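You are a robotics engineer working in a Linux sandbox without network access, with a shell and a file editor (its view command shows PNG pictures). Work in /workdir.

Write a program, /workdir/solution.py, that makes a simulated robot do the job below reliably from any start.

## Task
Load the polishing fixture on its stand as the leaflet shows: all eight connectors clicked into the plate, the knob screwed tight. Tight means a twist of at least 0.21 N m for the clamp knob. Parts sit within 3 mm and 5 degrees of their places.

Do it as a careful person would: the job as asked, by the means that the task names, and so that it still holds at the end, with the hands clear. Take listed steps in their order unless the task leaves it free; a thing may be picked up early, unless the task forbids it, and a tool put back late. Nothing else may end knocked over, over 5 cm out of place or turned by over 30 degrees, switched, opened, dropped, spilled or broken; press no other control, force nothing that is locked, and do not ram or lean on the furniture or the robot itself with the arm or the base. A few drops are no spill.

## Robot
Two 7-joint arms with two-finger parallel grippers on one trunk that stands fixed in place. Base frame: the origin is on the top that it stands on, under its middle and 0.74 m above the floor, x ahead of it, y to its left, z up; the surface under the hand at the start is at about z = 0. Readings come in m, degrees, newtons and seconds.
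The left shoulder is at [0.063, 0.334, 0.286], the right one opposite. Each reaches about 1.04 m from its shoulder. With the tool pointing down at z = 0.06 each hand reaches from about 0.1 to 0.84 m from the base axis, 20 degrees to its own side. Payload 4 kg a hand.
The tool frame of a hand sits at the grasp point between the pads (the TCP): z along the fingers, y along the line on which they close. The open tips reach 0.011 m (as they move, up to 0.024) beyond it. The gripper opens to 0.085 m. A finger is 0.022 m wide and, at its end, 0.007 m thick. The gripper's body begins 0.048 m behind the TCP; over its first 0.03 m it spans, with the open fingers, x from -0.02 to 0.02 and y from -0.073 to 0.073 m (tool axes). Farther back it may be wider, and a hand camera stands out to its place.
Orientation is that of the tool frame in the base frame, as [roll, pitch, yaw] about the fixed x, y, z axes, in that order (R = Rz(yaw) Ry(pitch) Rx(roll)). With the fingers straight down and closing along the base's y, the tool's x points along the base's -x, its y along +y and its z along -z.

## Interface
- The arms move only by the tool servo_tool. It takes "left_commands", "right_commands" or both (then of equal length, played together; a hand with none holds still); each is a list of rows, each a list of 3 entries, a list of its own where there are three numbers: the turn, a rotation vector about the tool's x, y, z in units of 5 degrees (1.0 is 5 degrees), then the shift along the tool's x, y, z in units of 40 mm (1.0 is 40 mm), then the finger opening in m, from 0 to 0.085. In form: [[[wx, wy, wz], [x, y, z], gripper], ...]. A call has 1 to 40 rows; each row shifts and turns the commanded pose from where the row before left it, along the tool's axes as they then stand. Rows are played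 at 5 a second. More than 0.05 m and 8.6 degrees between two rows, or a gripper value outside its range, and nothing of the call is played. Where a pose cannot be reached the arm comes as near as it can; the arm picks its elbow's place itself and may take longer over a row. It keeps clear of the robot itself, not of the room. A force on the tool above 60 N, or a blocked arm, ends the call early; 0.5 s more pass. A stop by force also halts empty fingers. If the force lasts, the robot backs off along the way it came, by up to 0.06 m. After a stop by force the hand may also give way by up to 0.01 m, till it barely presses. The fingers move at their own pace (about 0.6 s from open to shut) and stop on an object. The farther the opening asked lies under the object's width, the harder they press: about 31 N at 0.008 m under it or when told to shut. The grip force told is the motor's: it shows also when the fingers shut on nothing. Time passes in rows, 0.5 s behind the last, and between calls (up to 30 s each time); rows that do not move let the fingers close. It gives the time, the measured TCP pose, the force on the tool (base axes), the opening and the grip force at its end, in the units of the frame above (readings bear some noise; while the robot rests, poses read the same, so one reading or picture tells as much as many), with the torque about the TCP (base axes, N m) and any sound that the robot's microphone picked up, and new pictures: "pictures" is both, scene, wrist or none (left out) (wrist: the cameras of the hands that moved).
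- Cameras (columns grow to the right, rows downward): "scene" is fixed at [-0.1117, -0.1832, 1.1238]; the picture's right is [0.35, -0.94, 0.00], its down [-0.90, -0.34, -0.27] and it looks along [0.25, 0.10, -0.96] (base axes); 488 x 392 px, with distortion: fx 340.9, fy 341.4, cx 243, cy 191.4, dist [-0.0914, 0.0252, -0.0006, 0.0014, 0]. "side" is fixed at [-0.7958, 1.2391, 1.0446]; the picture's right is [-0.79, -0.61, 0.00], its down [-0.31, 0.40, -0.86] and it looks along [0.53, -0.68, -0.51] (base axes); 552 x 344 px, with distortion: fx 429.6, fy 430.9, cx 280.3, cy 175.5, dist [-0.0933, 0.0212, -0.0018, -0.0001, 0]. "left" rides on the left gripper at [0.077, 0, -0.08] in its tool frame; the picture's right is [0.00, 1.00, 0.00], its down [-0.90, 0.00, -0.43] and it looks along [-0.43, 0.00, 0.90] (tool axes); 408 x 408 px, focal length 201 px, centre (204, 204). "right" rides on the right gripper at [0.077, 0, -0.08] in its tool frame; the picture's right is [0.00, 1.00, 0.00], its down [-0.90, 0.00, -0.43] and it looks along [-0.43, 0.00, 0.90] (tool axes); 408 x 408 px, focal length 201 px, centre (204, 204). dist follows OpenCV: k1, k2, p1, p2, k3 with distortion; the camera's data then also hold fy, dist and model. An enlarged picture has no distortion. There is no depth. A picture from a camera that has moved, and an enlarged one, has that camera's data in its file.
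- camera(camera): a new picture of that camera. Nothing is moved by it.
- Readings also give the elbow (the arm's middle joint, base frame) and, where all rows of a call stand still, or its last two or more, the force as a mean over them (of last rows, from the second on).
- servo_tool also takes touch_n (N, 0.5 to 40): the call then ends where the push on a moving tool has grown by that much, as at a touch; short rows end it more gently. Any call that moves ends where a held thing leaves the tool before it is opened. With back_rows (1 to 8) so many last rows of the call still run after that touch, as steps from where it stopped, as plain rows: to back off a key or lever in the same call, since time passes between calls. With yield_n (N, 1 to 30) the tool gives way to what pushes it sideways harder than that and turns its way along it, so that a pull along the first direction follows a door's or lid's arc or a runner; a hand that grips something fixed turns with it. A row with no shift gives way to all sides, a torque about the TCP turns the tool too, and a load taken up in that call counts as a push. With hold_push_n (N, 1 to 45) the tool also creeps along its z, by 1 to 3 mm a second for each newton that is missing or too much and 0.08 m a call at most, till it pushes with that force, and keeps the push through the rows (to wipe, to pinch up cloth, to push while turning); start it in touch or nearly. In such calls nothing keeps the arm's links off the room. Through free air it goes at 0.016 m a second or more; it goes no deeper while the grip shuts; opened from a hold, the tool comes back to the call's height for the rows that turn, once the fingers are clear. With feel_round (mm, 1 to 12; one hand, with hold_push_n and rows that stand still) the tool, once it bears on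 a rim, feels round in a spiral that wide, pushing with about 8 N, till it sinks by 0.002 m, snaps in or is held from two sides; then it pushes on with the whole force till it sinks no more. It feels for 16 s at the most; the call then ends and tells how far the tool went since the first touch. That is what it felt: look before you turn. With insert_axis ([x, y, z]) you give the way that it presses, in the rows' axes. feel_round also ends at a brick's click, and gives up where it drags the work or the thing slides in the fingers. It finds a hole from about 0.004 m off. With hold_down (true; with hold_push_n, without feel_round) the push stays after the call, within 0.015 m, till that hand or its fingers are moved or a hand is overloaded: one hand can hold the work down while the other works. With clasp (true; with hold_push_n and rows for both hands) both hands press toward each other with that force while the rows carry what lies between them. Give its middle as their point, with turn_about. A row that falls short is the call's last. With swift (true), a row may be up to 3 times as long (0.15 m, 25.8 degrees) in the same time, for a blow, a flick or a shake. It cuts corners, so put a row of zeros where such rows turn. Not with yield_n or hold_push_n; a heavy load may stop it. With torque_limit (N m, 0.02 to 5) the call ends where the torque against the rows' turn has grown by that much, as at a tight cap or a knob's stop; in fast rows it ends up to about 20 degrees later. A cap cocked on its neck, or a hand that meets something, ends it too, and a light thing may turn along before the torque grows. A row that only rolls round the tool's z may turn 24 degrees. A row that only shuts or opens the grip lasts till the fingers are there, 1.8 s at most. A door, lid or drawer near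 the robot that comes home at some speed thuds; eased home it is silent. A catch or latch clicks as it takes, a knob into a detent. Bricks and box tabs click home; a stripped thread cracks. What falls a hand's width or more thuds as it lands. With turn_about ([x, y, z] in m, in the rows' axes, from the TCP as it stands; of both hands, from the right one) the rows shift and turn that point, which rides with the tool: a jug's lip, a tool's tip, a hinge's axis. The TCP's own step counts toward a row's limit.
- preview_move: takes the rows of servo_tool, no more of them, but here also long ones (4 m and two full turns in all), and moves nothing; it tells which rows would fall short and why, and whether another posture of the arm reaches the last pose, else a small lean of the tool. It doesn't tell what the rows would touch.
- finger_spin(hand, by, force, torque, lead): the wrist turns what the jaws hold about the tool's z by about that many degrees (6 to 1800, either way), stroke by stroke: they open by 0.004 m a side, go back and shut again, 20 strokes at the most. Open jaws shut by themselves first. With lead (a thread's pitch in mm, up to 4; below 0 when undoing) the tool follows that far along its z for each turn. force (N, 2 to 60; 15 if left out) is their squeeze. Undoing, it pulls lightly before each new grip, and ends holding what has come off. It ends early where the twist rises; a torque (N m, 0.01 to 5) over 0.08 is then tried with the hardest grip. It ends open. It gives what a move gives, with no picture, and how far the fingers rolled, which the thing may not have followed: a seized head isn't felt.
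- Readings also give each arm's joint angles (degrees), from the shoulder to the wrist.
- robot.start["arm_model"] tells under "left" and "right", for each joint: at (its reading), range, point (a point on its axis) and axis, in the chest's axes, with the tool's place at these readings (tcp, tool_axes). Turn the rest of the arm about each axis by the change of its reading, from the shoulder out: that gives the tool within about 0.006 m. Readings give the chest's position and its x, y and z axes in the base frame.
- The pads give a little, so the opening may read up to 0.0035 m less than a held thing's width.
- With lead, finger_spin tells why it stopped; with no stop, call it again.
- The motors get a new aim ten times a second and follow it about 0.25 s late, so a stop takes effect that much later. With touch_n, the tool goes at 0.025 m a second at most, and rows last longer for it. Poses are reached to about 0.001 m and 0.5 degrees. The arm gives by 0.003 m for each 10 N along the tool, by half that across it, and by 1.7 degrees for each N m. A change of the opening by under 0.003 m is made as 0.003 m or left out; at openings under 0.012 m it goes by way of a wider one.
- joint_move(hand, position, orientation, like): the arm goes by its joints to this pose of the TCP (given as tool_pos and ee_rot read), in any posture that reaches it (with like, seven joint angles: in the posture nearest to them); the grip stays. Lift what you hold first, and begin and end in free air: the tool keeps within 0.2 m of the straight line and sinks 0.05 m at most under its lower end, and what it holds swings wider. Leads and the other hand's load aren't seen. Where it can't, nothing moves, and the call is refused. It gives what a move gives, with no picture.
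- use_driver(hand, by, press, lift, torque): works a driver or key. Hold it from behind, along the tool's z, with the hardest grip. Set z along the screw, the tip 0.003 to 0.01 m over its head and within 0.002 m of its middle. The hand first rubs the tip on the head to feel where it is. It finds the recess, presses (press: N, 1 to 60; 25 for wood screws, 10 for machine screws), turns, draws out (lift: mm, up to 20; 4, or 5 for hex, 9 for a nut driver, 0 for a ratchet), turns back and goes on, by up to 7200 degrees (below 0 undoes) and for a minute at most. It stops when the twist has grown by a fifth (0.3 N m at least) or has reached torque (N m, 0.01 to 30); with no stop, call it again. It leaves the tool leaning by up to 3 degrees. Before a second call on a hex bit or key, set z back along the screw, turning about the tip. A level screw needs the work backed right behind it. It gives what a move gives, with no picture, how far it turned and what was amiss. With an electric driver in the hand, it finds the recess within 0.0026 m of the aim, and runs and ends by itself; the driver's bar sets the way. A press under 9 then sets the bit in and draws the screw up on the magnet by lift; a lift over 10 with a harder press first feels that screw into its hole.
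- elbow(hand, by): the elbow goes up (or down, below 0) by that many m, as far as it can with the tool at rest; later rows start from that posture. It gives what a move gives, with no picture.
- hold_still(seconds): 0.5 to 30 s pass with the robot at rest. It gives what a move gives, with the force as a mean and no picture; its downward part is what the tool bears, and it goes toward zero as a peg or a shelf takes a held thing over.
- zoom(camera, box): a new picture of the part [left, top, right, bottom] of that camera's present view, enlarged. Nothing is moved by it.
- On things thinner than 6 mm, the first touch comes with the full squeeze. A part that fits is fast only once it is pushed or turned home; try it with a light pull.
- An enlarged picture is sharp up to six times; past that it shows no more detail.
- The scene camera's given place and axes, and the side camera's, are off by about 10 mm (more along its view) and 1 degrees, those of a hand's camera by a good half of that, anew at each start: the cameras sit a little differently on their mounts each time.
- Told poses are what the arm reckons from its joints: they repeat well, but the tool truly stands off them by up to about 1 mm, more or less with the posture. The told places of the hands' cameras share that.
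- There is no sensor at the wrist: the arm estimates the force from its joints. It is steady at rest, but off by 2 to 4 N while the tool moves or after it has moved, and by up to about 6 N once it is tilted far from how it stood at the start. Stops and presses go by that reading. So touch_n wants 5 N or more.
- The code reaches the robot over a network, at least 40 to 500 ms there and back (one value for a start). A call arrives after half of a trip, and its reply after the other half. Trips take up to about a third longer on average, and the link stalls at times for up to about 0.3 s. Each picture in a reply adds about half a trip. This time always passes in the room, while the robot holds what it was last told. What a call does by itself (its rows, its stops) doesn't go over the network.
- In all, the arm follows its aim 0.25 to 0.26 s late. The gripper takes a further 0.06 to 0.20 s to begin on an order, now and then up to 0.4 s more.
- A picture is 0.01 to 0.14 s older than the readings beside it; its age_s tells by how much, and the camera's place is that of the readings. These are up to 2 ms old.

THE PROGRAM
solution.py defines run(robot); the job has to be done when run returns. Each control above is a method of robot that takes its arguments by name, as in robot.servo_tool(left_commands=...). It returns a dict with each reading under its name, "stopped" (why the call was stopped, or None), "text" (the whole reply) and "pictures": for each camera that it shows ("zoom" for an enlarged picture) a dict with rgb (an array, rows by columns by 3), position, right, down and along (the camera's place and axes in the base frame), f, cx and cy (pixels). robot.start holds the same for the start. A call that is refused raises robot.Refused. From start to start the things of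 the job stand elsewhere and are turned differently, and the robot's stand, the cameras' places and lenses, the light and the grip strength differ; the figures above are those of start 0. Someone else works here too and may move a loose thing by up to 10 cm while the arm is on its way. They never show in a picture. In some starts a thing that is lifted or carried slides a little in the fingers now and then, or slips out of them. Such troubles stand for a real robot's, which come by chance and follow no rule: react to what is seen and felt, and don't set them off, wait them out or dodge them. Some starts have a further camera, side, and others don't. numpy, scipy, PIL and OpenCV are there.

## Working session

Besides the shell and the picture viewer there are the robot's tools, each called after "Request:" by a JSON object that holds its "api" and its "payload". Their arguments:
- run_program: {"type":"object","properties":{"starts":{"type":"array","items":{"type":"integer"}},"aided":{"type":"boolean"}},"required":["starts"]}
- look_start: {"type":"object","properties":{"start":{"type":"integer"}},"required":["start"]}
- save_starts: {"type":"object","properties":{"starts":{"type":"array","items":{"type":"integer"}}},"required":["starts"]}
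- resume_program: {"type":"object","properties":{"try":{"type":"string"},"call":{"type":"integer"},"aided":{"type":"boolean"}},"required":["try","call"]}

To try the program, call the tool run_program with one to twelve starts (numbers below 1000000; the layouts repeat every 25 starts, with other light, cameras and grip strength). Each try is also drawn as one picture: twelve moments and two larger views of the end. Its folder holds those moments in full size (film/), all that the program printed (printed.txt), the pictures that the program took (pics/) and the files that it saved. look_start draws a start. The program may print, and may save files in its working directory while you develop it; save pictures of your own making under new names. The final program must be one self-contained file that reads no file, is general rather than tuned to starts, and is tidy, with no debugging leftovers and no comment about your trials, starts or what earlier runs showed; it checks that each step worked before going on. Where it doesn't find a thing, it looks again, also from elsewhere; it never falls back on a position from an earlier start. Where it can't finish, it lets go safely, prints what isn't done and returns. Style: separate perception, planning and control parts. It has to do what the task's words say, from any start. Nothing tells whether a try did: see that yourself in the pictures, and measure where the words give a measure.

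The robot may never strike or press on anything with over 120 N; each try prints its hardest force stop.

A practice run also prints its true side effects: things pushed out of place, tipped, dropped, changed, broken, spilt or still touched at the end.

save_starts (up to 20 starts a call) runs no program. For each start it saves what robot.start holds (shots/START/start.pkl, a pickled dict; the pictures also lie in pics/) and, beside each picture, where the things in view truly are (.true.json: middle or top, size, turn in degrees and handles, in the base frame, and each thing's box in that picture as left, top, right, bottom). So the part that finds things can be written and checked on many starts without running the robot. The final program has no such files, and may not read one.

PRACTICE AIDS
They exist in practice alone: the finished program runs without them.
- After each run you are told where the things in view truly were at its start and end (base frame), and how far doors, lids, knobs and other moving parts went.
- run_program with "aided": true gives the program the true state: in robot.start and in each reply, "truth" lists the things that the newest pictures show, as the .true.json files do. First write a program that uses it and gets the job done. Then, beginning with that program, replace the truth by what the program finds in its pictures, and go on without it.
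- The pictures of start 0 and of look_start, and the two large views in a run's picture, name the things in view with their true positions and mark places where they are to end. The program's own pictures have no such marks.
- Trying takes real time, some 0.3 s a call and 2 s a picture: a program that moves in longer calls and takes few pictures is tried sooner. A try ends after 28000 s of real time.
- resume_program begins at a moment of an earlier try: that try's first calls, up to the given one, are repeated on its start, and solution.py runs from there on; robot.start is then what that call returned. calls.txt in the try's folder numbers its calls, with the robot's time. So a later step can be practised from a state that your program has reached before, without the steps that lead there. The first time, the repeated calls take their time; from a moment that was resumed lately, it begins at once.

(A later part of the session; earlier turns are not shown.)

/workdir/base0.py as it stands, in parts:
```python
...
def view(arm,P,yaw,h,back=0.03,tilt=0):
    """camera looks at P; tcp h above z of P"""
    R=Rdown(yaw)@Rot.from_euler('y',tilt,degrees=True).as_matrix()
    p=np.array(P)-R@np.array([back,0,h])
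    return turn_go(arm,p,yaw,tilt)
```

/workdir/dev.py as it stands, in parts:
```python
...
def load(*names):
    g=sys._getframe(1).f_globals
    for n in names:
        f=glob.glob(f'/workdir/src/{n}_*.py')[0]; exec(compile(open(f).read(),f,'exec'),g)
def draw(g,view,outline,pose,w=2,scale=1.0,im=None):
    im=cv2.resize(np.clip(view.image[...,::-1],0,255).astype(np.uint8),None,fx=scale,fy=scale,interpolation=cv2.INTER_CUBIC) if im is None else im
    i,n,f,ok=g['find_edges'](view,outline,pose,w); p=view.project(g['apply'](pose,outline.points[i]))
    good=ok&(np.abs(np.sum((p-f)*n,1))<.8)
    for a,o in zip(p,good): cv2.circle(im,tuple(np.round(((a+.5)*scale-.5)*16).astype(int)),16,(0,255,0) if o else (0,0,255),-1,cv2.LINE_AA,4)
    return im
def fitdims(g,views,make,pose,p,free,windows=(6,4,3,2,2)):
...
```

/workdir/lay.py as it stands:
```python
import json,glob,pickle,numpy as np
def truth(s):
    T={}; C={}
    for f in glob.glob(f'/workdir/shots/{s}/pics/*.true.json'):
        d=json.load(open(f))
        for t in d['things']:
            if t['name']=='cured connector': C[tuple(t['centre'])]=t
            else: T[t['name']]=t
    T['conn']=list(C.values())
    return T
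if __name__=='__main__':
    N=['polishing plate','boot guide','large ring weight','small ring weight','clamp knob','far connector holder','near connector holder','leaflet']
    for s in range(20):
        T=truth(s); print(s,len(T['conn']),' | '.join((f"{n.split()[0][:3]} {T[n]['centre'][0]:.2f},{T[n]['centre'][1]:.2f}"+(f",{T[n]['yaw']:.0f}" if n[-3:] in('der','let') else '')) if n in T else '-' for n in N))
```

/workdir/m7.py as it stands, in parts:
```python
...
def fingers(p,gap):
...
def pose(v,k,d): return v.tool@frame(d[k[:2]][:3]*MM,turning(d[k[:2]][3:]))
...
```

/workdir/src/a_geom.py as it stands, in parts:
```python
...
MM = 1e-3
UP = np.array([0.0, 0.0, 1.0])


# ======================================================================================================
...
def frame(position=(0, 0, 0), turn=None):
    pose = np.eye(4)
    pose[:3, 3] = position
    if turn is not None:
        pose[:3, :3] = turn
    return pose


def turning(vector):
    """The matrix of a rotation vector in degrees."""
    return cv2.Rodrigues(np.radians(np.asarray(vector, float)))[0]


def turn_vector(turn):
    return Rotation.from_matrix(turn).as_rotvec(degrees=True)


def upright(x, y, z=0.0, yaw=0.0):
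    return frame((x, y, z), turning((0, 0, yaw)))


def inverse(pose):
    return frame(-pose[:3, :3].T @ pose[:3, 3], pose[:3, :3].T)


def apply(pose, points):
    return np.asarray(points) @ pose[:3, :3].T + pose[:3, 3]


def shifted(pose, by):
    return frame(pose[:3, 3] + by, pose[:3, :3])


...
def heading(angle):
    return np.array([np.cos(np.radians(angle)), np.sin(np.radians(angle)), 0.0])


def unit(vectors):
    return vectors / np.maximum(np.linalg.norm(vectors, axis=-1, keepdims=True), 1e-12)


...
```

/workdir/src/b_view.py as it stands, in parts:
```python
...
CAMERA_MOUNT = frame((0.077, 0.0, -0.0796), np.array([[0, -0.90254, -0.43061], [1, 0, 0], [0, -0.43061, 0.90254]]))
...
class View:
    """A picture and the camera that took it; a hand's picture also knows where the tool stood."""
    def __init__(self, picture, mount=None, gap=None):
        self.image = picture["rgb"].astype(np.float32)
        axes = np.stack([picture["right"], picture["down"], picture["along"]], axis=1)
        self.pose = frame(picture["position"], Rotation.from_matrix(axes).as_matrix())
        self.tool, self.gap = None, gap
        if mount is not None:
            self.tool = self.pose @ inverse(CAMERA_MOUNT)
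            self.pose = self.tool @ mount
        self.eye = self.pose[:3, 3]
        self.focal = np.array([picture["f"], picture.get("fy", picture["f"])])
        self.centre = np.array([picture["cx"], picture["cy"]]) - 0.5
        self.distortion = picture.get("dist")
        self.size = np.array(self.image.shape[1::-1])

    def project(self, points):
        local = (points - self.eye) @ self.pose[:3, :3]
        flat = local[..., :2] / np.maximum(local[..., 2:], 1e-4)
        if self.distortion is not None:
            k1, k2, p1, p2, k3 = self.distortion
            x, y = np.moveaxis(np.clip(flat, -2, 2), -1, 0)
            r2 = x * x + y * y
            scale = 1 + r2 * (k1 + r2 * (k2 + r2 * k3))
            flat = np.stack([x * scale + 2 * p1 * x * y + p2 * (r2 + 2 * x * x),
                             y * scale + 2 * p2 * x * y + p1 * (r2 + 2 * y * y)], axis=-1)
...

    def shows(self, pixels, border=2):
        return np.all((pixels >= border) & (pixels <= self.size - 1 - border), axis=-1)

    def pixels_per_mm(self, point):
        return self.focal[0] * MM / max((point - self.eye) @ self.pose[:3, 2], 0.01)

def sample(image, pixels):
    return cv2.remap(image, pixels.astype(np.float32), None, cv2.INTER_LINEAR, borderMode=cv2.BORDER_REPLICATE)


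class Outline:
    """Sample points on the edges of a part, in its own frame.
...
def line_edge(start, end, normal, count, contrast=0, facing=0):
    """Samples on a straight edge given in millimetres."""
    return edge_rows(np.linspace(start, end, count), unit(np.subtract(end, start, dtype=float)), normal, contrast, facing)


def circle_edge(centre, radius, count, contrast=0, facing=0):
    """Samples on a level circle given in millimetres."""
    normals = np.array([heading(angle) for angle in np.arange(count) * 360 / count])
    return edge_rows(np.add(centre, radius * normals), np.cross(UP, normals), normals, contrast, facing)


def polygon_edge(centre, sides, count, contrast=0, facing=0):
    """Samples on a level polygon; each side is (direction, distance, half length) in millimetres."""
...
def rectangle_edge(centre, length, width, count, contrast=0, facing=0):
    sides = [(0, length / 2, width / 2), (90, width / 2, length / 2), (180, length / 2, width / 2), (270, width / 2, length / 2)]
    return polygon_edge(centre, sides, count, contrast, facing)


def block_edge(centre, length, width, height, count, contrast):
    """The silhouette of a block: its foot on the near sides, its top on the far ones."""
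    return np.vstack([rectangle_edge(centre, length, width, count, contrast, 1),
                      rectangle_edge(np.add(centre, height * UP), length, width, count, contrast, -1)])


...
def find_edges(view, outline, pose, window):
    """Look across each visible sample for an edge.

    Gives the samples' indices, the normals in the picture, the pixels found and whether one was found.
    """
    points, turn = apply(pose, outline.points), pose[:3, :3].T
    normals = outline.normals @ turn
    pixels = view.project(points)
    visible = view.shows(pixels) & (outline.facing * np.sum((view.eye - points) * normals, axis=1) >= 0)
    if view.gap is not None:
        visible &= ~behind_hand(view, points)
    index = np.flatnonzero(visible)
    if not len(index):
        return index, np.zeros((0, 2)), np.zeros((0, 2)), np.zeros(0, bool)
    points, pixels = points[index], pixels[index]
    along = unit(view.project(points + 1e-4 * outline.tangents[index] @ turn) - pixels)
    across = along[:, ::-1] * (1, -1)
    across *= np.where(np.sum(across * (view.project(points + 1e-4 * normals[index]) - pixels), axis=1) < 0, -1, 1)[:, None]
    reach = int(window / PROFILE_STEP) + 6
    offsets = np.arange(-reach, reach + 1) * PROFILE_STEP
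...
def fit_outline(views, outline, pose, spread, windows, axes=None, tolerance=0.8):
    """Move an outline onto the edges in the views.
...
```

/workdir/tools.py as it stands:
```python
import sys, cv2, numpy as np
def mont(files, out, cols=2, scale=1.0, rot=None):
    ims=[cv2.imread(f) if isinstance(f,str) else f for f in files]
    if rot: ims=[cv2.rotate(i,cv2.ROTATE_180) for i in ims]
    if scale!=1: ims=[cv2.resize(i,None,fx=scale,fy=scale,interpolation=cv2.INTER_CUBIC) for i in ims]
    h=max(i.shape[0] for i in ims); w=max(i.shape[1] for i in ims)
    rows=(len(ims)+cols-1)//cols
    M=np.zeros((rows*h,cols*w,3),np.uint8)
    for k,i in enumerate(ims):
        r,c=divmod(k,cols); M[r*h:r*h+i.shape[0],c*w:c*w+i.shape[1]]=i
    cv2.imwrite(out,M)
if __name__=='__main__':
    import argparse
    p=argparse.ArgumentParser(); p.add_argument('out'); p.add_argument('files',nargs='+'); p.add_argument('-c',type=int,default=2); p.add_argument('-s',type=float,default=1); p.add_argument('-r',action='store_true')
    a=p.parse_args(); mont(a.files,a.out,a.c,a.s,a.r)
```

View /workdir/v/a.png

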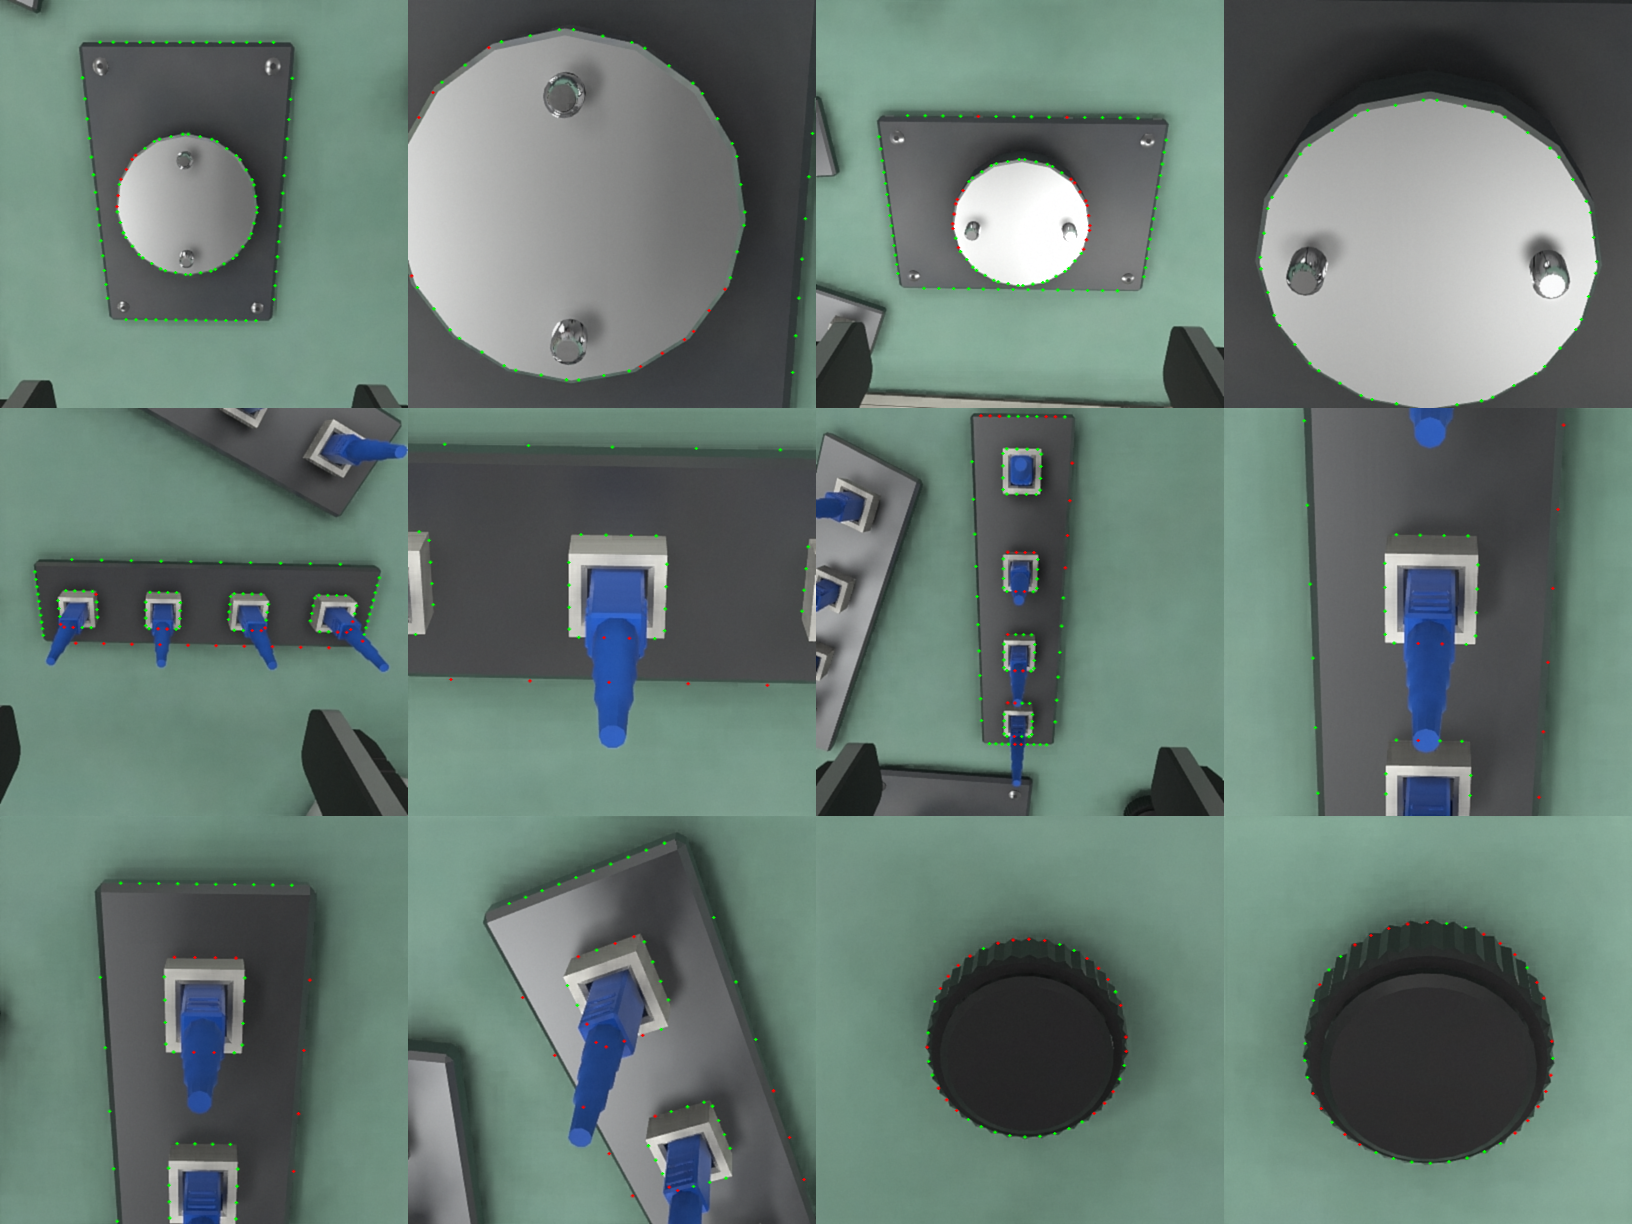

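```bash
cd /workdir; cat > m8.py <<'E'
from dev import *
load('a','b'); G=globals()
L=pickle.load(open('runs/004_start0/log.pkl','rb')); c=pickle.load(open('cal0.pkl','rb')); c=[c['c%d'%i] for i in range(6)]
M=CAMERA_MOUNT@frame(np.array(c[:3])*MM,turning(c[3:])); V=[View(e['pic'],M) for e in L]
ims=[]
def stand(p): return Outline(rectangle_edge((0,0,p['z0']),160,110,14,1,1),rectangle_edge((0,0,p['zb']),p['a'],p['b'],14,1,-1),polygon_edge((0,0,p['zp']),[(a,p['rp'],p['rp']*.2) for a in np.arange(16)*22.5+11.25],3,-1),
  *[circle_edge((s*26,0,p['zn']),p['rn'],12,0) for s in(1,-1)])
idx=[22,23,24,25,26,27,28]
p,P=fitdims(G,[V[i] for i in idx],stand,upright(.2557,.0002,0,-89.9),dict(a=160,b=110,zb=6,z0=0,zp=29,rp=36.8,zn=39.5,rn=3),['a','b','zb','z0','zp','rp','zn','rn'],(6,4,3,2))
ims+=[draw(G,V[i],stand(p),P[k]) for k,i in enumerate(idx[:4])]
def holder(p): return Outline(rectangle_edge((p['ox'],p['oy'],p['z0']),p['a0'],p['b0'],10,0,1),rectangle_edge((p['ox'],p['oy'],p['z1']),p['a'],p['b'],10,0,-1),*[rectangle_edge((k*42,0,p['zc']),p['ca'],p['cb'],4,-1,-1) for k in(-1.5,-.5,.5,1.5)],*[rectangle_edge((k*42,0,p['zb']),p['ca'],p['cb'],4,-1,1) for k in(-1.5,-.5,.5,1.5)])
idx=[33,34,36,37,38,40,42,43]
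p,P=fitdims(G,[V[i] for i in idx],holder,upright(.218,-.194,0,-86),dict(ox=0,oy=0,a=170,b=44,a0=170,b0=44,z0=0,z1=7,zb=8,zc=17,ca=16.75,cb=15.75),['ox','oy','a','b','a0','b0','z0','z1','zb','zc','ca','cb'],(10,6,4,3,2))
ims+=[draw(G,V[i],holder(p),P[k]) for k,i in enumerate(idx[:8])]
mont(ims,'v/a.png',4)
E
python3 m8.py
```

```text
{'a': 159.65, 'b': 109.63, 'zb': 4.98, 'z0': 0.76, 'zp': 28.84, 'rp': 36.36, 'zn': 37.61, 'rn': 3.69} [0.28 0.01 0.06] med 0.13
{'ox': 0.07, 'oy': -0.02, 'a': 169.87, 'b': 44.08, 'a0': 170.08, 'b0': 44.21, 'z0': 0.8, 'z1': 5.43, 'zb': 7.19, 'zc': 16.0, 'ca': 16.78, 'cb': 15.8} [ 0.49  0.59 -0.21] med 0.1
```

View /workdir/v/a.png

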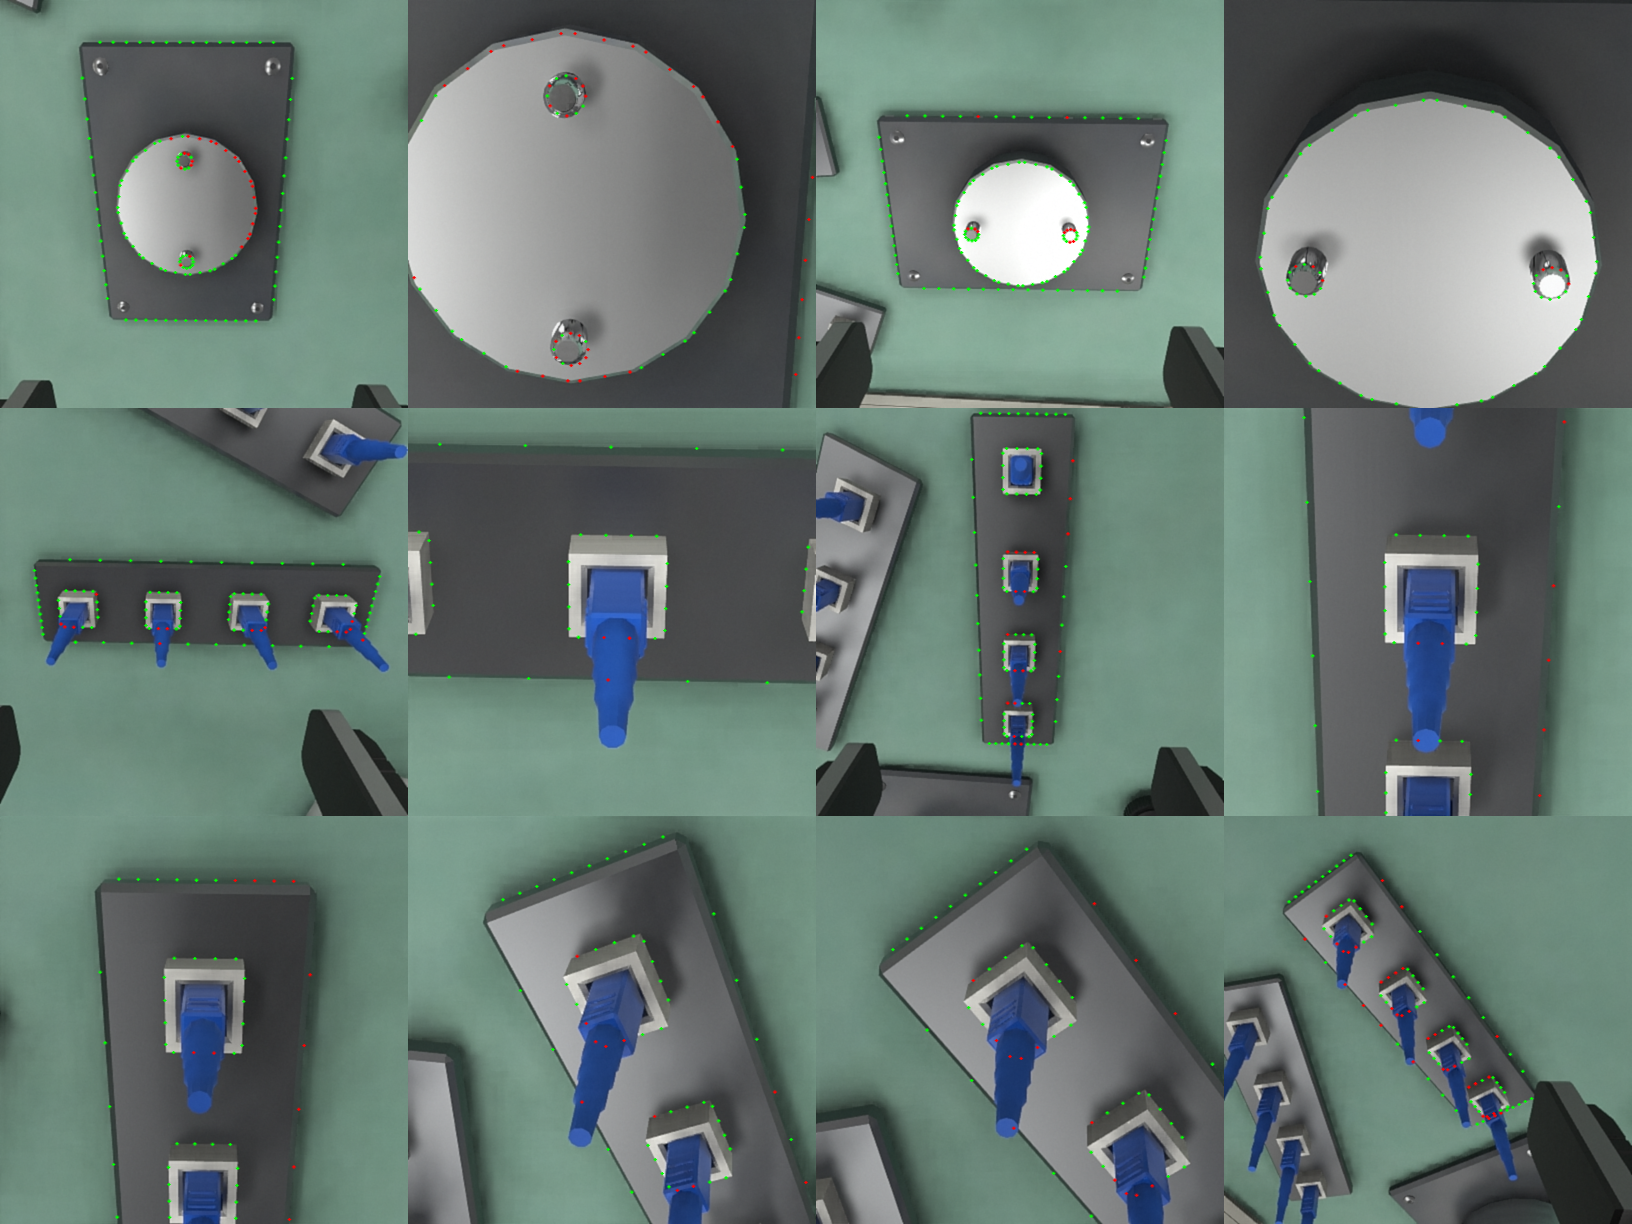

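```bash
cd /workdir
python3 - <<'E'
import re
s=open('/workdir/src/b_view.py').read()
s=s.replace('''        self.size = np.array(self.image.shape[1::-1])
''','''        self.size = np.array(self.image.shape[1::-1])
        self.free = np.ones(self.image.shape[:2], np.uint8)
        if gap is not None:
            self.hide_hand(gap)

    def hide_hand(self, gap):
        for low, high in finger_boxes(gap):
            corners = np.array(list(itertools.product(*zip(low - 1.5 * MM, high + 1.5 * MM))))
            pixels = np.clip(self.project(apply(self.tool, corners)), -1e4, 1e4)
            cv2.fillConvexPoly(self.free, cv2.convexHull(pixels.astype(np.int32)), 0)
''')
s=s.replace("self.tool, self.gap = None, gap","self.tool = None")
s=s.replace('''    def shows(self, pixels, border=2):
        return np.all((pixels >= border) & (pixels <= self.size - 1 - border), axis=-1)
''','''    def shows(self, pixels, border=2):
        inside = np.clip(pixels, border, self.size - 1 - border)
        column, row = np.moveaxis(inside.astype(int), -1, 0)
        return np.all(inside == pixels, axis=-1) & (self.free[row, column] > 0)
''')
s=s.replace('''    if view.gap is not None:
        visible &= ~behind_hand(view, points)
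''','')
open('/workdir/src/b_view.py','w').write(s)
E
cat >> src/a_geom.py <<'E'


def box(x, y, z):
    """The two corners of a box whose ranges are given in millimetres."""
    return np.sort(np.array([x, y, z], float), axis=1).T * MM


def finger_reach(gap):
    """How far the fingertips stand beyond the TCP."""
    return np.sqrt(57.15 ** 2 - (gap / 2 / MM - 5.2) ** 2) * MM - 32.4 * MM


def finger_boxes(gap):
    """The fingers, their links and the palm as boxes in the tool frame."""
    half, tip = gap / 2 / MM, finger_reach(gap) / MM
    boxes = [box((-21, 21), (-40, 40), (-80, -48))]
    for side in (-1, 1):
        boxes += [box((-11, 11), side * (half + np.array([0, 7.5])), (tip - 22, tip)),
                  box((-11, 11), side * (half + np.array([0, 13.5])), (tip - 40, tip - 20)),
                  box((-20, 20), side * (half + np.array([3, 28])), (tip - 62, tip - 38)),
                  box((-20, 20), side * np.array([10, 62 + 0.35 * half]), (-80, tip - 58))]
    return np.array(boxes)
E
cat > src/c_parts.py <<'E'


SOCKET_SPOTS = np.array([48 * heading(22.5 + 45 * k) for k in range(8)])
SLOT_SPOTS = np.array([(42 * (k - 1.5), 0, 0) for k in range(4)])


def slab_edge(length, width, height, chamfer, count, contrast):
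    return block_edge((0, 0, chamfer), length, width, height - 2 * chamfer, count, contrast)


def pedestal_edge(height, distance):
    return polygon_edge((0, 0, height), [(11.25 + 22.5 * k, distance, 7.2) for k in range(16)], 2, -1)


def ring_outline(radius):
    return Outline(circle_edge((0, 0, 13.8), radius - 0.1, 48), circle_edge((0, 0, 14), 6.7, 20, 1, -1),
                   circle_edge((0, 0, 14), 6.7, 20, 0, 1))


STAND_OUTLINE = Outline(slab_edge(160, 110, 8, 2, 18, 1), pedestal_edge(30, 36.3), pedestal_edge(29, 37.3))
PLATE_OUTLINE = Outline(circle_edge((0, 0, 10), 64.92, 80, 0, -1), circle_edge((0, 0, 10), 64.92, 40, 0, 1),
                        *[block_edge(spot + 10 * UP, 15.22, 14.2, 3, 4, 1) for spot in SOCKET_SPOTS],
                        *[circle_edge((side * 26, 0, 10), 4.58, 12) for side in (-1, 1)])
GUIDE_OUTLINE = Outline(circle_edge((0, 0, 4), 62, 80, 0, -1), circle_edge((0, 0, 0), 62, 80, 0, 1),
                        *[circle_edge(spot + 4 * UP, 5.25, 12, 1) for spot in SOCKET_SPOTS])
HOLDER_OUTLINE = Outline(slab_edge(170, 44, 8, 1.5, 12, 0),
                         *[block_edge(spot + 8 * UP, 16.78, 15.8, 9, 4, -1) for spot in SLOT_SPOTS])
KNOB_OUTLINE = Outline(circle_edge((0, 0, 15), 15.7, 60, 1, -1), circle_edge((0, 0, 5), 15.8, 60, 1, 1))


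def open_fingers_outline(gap):
    """The edges of both open fingertips that the hand's own camera sees, in the tool frame."""
    half = gap / 2 / MM
    pieces = []
    for side in (-1, 1):
        def at(x, out, z):
            return x, side * (half + out), z
        pieces += [line_edge(at(-10.73, 0, -24), at(-10.73, 0, 4), (-1, 0, 0), 20, 1),
                   line_edge(at(-5.5, 0, 11.32), at(5.5, 0, 11.32), (0, 0, 1), 10, 1),
                   line_edge(at(11.24, 1.53, -24.5), at(11.24, 1.5, 3), (0, side, 0), 20, 1),
                   line_edge(at(11.24, 6.57, -24.5), at(11.24, 6.53, -3), (0, side, 0), 16, -1),
                   line_edge(at(11.24, 2, -26), at(11.24, 5.5, -26), (0, 0, 1), 8),
                   line_edge(at(9.7, 1.5, 10), at(9.7, 5.5, 10), (0, 0, 1), 8),
                   line_edge(at(6.5, 12.3, -22), at(6.5, 12.91, -12), (0, side, 0), 8, 1)]
    return Outline(*pieces)


def edge_support(view, outline, poses, reach):
    """For each pose, how well the picture changes across the outline, taken reach pixels to either side."""
    grey = cv2.GaussianBlur(np.log(view.image.mean(axis=2) + 15), None, reach / 2)
    turns = poses[:, :3, :3].transpose(0, 2, 1)
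    points, normals = outline.points @ turns + poses[:, None, :3, 3], outline.normals @ turns
    pixels = view.project(points)
    across = unit(view.project(points + 1e-4 * outline.tangents @ turns) - pixels)[..., ::-1] * (1, -1)
    across *= np.sign(np.sum(across * (view.project(points + 1e-4 * normals) - pixels), axis=-1, keepdims=True)) * reach
    step = sample(grey, pixels + across) - sample(grey, pixels - across)
    step = np.where(outline.contrast == 0, np.abs(step), outline.contrast * step)
    visible = view.shows(pixels) & (outline.facing * np.sum((view.eye - points) * normals, axis=-1) >= 0)
    return np.mean(np.tanh(step / 0.3) * visible, axis=1)


def find_mount(pictures, gap):
    """Where the camera truly sits on the hand, from enlarged pictures of the open fingers."""
    views = [View(picture, CAMERA_MOUNT) for picture in pictures]
    outline, tool = open_fingers_outline(gap), views[0].tool
    steps = np.arange(-8, 9) * 1.5 * MM
    shifts = np.array(list(itertools.product(steps, steps, steps))) @ views[0].pose[:3, :3].T
    poses = np.array([shifted(tool, shift) for shift in shifts])
    support = sum(edge_support(view, outline, poses, 5) for view in views)
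    fits = [fit_outline(views, outline, poses[k], (5, 5, 5, 0.7, 0.7, 0.7), (8, 6, 4, 3, 2, 2), tool[:3, :3])
            for k in np.argsort(-support)[:3]]
    best = max(fits, key=lambda fit: fit.score)
    return inverse(best.pose) @ views[0].pose, best.score
E
cat > m9.py <<'E'
from dev import *
load('a','b','c'); G=globals()
cals=pickle.load(open('cals.pkl','rb'))
Gs={}
for s in (0,3,11):
  for e in pickle.load(open(f'runs/008_start{s}/log.pkl','rb')):
    if e['tag'] in('start','open','reopen'): Gs.setdefault((s,e['side'],e['tag']),[]).append(e)
ims=[]
for k,es in Gs.items():
    t=time.time(); M,sc=find_mount([e['pic'] for e in es],es[0]['gap']); D=inverse(CAMERA_MOUNT)@M
    c=cals[k[:2]]; T=CAMERA_MOUNT@frame(np.array(c[:3])*MM,turning(c[3:])); E=M@inverse(T)
    print(k,round(sc,2),D[:3,3]/MM,turn_vector(D[:3,:3]),'err at tip',(apply(E,[0,0,.04])-[0,0,.04])/MM,turn_vector(E[:3,:3]),round(time.time()-t,1))
    if k[2]=='start' and k[0]!=0:
        for e in es: v=View(e['pic'],M); ims.append(draw(G,v,open_fingers_outline(e['gap']),v.tool))
for i,e in enumerate(pickle.load(open(f'runs/008_start11/log.pkl','rb'))[:-1]):
    if e['tag'] in('shut','openfull'):
        c=cals[11,e['side']]; v=View(e['pic'],CAMERA_MOUNT@frame(np.array(c[:3])*MM,turning(c[3:])),e['gap']); im=v.image[...,::-1].copy(); im[v.free==0,2]+=90; ims.append(np.clip(im,0,255).astype(np.uint8))
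mont(ims,'v/a.png',4)
E
python3 m9.py
```

```text
(0, 'left', 'start') 0.89 [ 1.08 -1.16  2.03] [ 0.6  -0.38 -0.66] err at tip [-0.22  0.12 -0.01] [0.03 0.04 0.07] 0.8
(0, 'right', 'start') 0.91 [3.7  0.13 6.48] [-0.36 -0.27 -0.64] err at tip [-0.19 -0.01 -0.58] [-0.01 -0.03 -0.14] 0.6
(0, 'left', 'open') 0.91 [ 1.08 -1.2   2.  ] [ 0.59 -0.36 -0.69] err at tip [-0.2   0.17 -0.03] [0.02 0.03 0.04] 0.6
(0, 'left', 'reopen') 0.9 [ 1.09 -1.2   2.01] [ 0.59 -0.37 -0.68] err at tip [-0.21  0.17 -0.04] [0.02 0.03 0.05] 0.6
(0, 'right', 'open') 0.87 [3.6  0.18 6.48] [-0.32 -0.23 -0.67] err at tip [-0.16 -0.   -0.56] [-0.03  0.01 -0.19] 0.6
(0, 'right', 'reopen') 0.88 [3.64 0.28 6.52] [-0.29 -0.28 -0.7 ] err at tip [-0.21 -0.07 -0.54] [ 0.02  0.03 -0.19] 0.6
(3, 'left', 'start') 0.85 [-2.06 -0.58 -6.52] [-0.33  0.54  0.45] err at tip [-0.27  0.1   0.08] [-0.01 -0.1   0.07] 0.6
(3, 'right', 'start') 0.88 [-1.83 -4.44 -5.92] [ 0.56  0.38 -0.22] err at tip [ 0.06 -0.27 -0.67] [-0.03  0.08  0.08] 0.6
(3, 'left', 'open') 0.91 [-2.11 -0.56 -6.53] [-0.29  0.54  0.36] err at tip [-0.17  0.07  0.12] [ 0.03 -0.05 -0.01] 0.5
(3, 'left', 'reopen') 0.91 [-2.13 -0.48 -6.68] [-0.29  0.55  0.36] err at tip [-0.18  0.07 -0.04] [ 0.02 -0.05 -0.01] 0.6
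(3, 'right', 'open') 0.78 [-2.04 -4.67 -5.84] [ 0.37  0.48 -0.19] err at tip [-0.16 -0.22 -0.78] [-0.13 -0.1   0.07] 0.6
(3, 'right', 'reopen') 0.81 [-1.96 -4.46 -5.58] [ 0.46  0.41 -0.18] err at tip [-0.29 -0.33 -0.51] [-0.07 -0.02  0.1 ] 0.7
(11, 'left', 'start') 0.9 [  4.79   2.96 -10.44] [ 0.16 -0.45  0.31] err at tip [ 0.08  0.01 -0.5 ] [ 0.04 -0.31 -0.12] 0.5
(11, 'right', 'start') 0.88 [-1.06  1.92 -3.53] [-0.01 -0.28  0.33] err at tip [-0.29  0.03 -0.12] [ 0.07 -0.06 -0.17] 0.6
(11, 'left', 'open') 0.91 [  4.97   2.95 -10.52] [ 0.11 -0.46  0.43] err at tip [ 0.01  0.14 -0.64] [-0.01 -0.37 -0.02] 0.5
(11, 'left', 'reopen') 0.91 [  4.88   2.98 -10.43] [ 0.14 -0.46  0.36] err at tip [ 0.01  0.08 -0.52] [ 0.02 -0.33 -0.08] 0.5
(11, 'right', 'open') 0.78 [-1.33  1.99 -3.57] [ 0.03 -0.13  0.29] err at tip [-0.25  0.16 -0.14] [-0.05 -0.02 -0.27] 0.5
(11, 'right', 'reopen') 0.8 [-1.22  1.97 -3.46] [ 0.02 -0.17  0.28] err at tip [-0.29  0.16 -0.04] [-0.   -0.03 -0.27] 0.6
```

View /workdir/v/a.png

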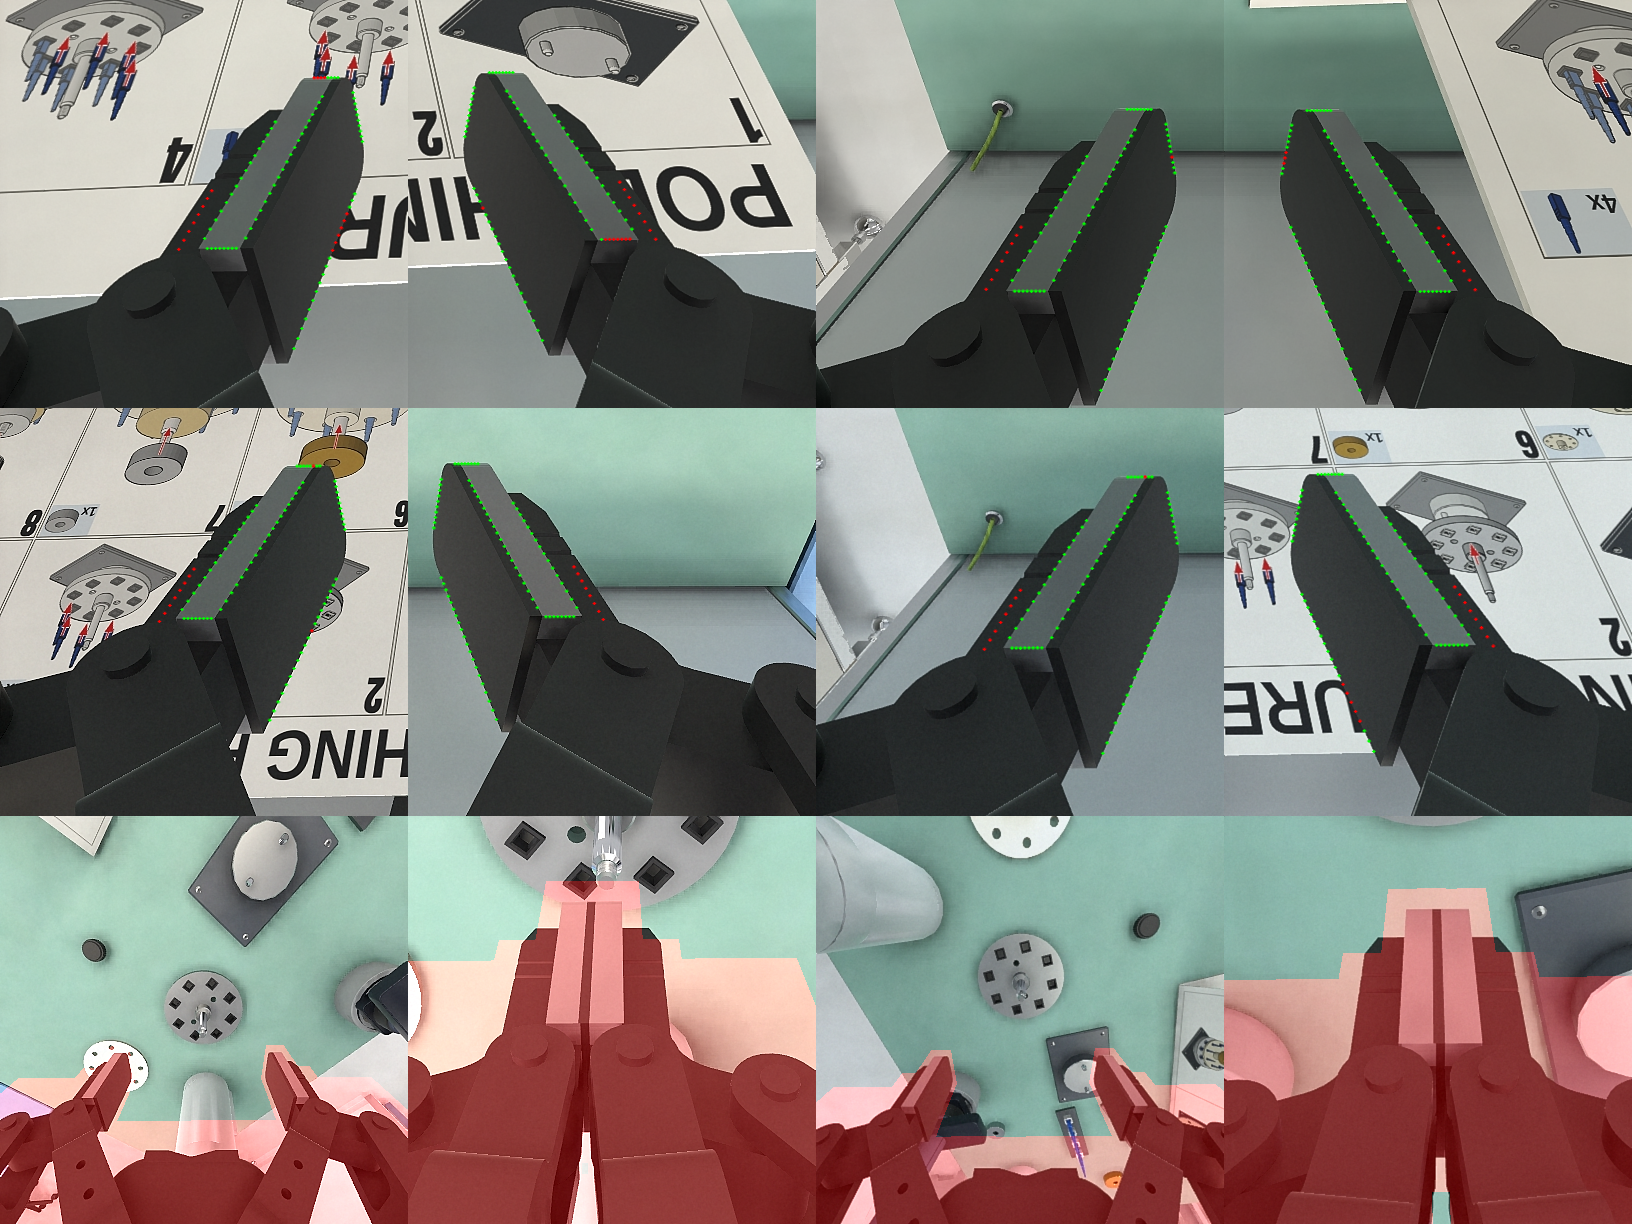

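```bash
cd /workdir; python3 - <<'E'
s=open('/workdir/src/a_geom.py').read()
i=s.index('def finger_boxes')
s=s[:i]+'''def finger_boxes(gap):
    """The fingers, their links and the palm as boxes in the tool frame."""
    half, tip, shut = gap / 2 / MM, finger_reach(gap) / MM, 1 - gap / WIDEST
    spans = [(11, (half, half + 7), (tip - 12, tip)), (11, (half, half + 13), (tip - 42, tip - 11)),
             (20, (0, 20), (-80, -48)), (20, (0, 40), (-80, -62))]
    for width, start, end in ((19.5, (half + 8.3, tip - 45.5), (13.2, -77)),
                              (14, (half + 25.7, tip - 51), (62 - 7 * shut, -87 + 24 * shut))):
        joints = np.linspace(start, end, 4)
        for ends in zip(joints, joints[1:]):
            spans.append((width, *zip(np.min(ends, axis=0) - 6.5, np.max(ends, axis=0) + 6.5)))
    return np.array([box((-width, width), side * np.array(y), z) for width, y, z in spans for side in (-1, 1)])
'''
s=s.replace("UP = np.array([0.0, 0.0, 1.0])\n","UP = np.array([0.0, 0.0, 1.0])\nWIDEST = 0.085\n")
open('/workdir/src/a_geom.py','w').write(s)
E
cat > m10.py <<'E'
from dev import *
load('a','b','c'); G=globals()
V=[]
for s in (0,3,11):
  Gs={}
  for e in pickle.load(open(f'runs/008_start{s}/log.pkl','rb')):
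    if e['tag'] in('start',): Gs.setdefault((s,e['side'],e['tag']),[]).append(e)
  for k,es in Gs.items():
    M,sc=find_mount([e['pic'] for e in es],es[0]['gap']); V+=[View(e['pic'],M) for e in es]
for yb in (13,13.5,14,14.5,15,15.5):
    o=Outline(*[line_edge((6.5,s*(42.55+yb),-22),(6.5,s*(42.55+yb),-12),(0,s,0),8,1) for s in(1,-1)])
    d=[]
    for v in V:
        i,n,f,ok=find_edges(v,o,v.tool,6); m=np.sum((f-v.project(apply(v.tool,o.points[i])))*n,1); m[~ok]=np.nan
        if len(m)==8:d.append(m)
    print(yb,np.nanmedian(d,0))
cals=pickle.load(open('cals.pkl','rb')); ims=[]
for i,e in enumerate(pickle.load(open(f'runs/008_start11/log.pkl','rb'))[:-1]):
    if e['tag'] in('shut','openfull'):
        c=cals[11,e['side']]; v=View(e['pic'],CAMERA_MOUNT@frame(np.array(c[:3])*MM,turning(c[3:])),e['gap']); im=v.image[...,::-1].copy(); im[v.free==0,2]+=90; ims.append(np.clip(im,0,255).astype(np.uint8))
        if e['tag']=='shut':
            o=Outline(*[line_edge((11.2,s*2,24.5),(11.2,s*5.5,24.5),(0,0,1),6,0) for s in(1,-1)],*[line_edge((11.24,s*2,-26+13.2),(11.24,s*5.5,-26+13.2),(0,0,1),6,0) for s in(1,-1)]); v.free[:]=1
            i,n,f,ok=find_edges(v,o,v.tool,8); print(np.sum((f-v.project(apply(v.tool,o.points[i])))*n,1),finger_reach(0),finger_reach(.085))
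mont(ims,'v/a.png',4)
E
python3 m10.py
```

```text
13 [ nan  nan  nan  nan  nan  nan 5.9  5.41]
13.5 [4.46 4.33 4.32 4.17 4.09 4.04 3.89 3.86]
14 [1.16 1.16 1.24 1.2  1.08 1.03 0.91 0.9 ]
14.5 [-2.16 -2.15 -2.01 -1.93 -1.93 -1.97 -2.09 -2.1 ]
15 [-5.04 -5.1  -4.96 -4.92 -4.91 -4.94 -4.97 -5.08]
15.5 [-3.41  5.45  2.99 -5.59  1.16 -1.97 -0.49  1.94]
[ 2.61  1.96  2.57  4.01 -8.5  -8.5  -6.81 -4.39 -1.86  0.83  3.3   5.73 -0.58 -0.57 -0.54 -0.58 -0.6  -0.59 -0.65 -0.63 -0.58 -0.59 -0.53 -0.58] 0.024512937896404546 0.010899336022622802
[-8.5  -8.5  -8.5  -8.5  -8.5  -8.5  -8.5  -8.5  -8.5  -8.5  -8.5  -8.5   0.63  0.86  0.79  0.77  0.73  0.78  0.57  0.6   0.71 -4.93 -3.25  0.79] 0.024512937896404546 0.010899336022622802/workdir/m10.py:16: RuntimeWarning: All-NaN slice encountered
  print(yb,np.nanmedian(d,0))
```

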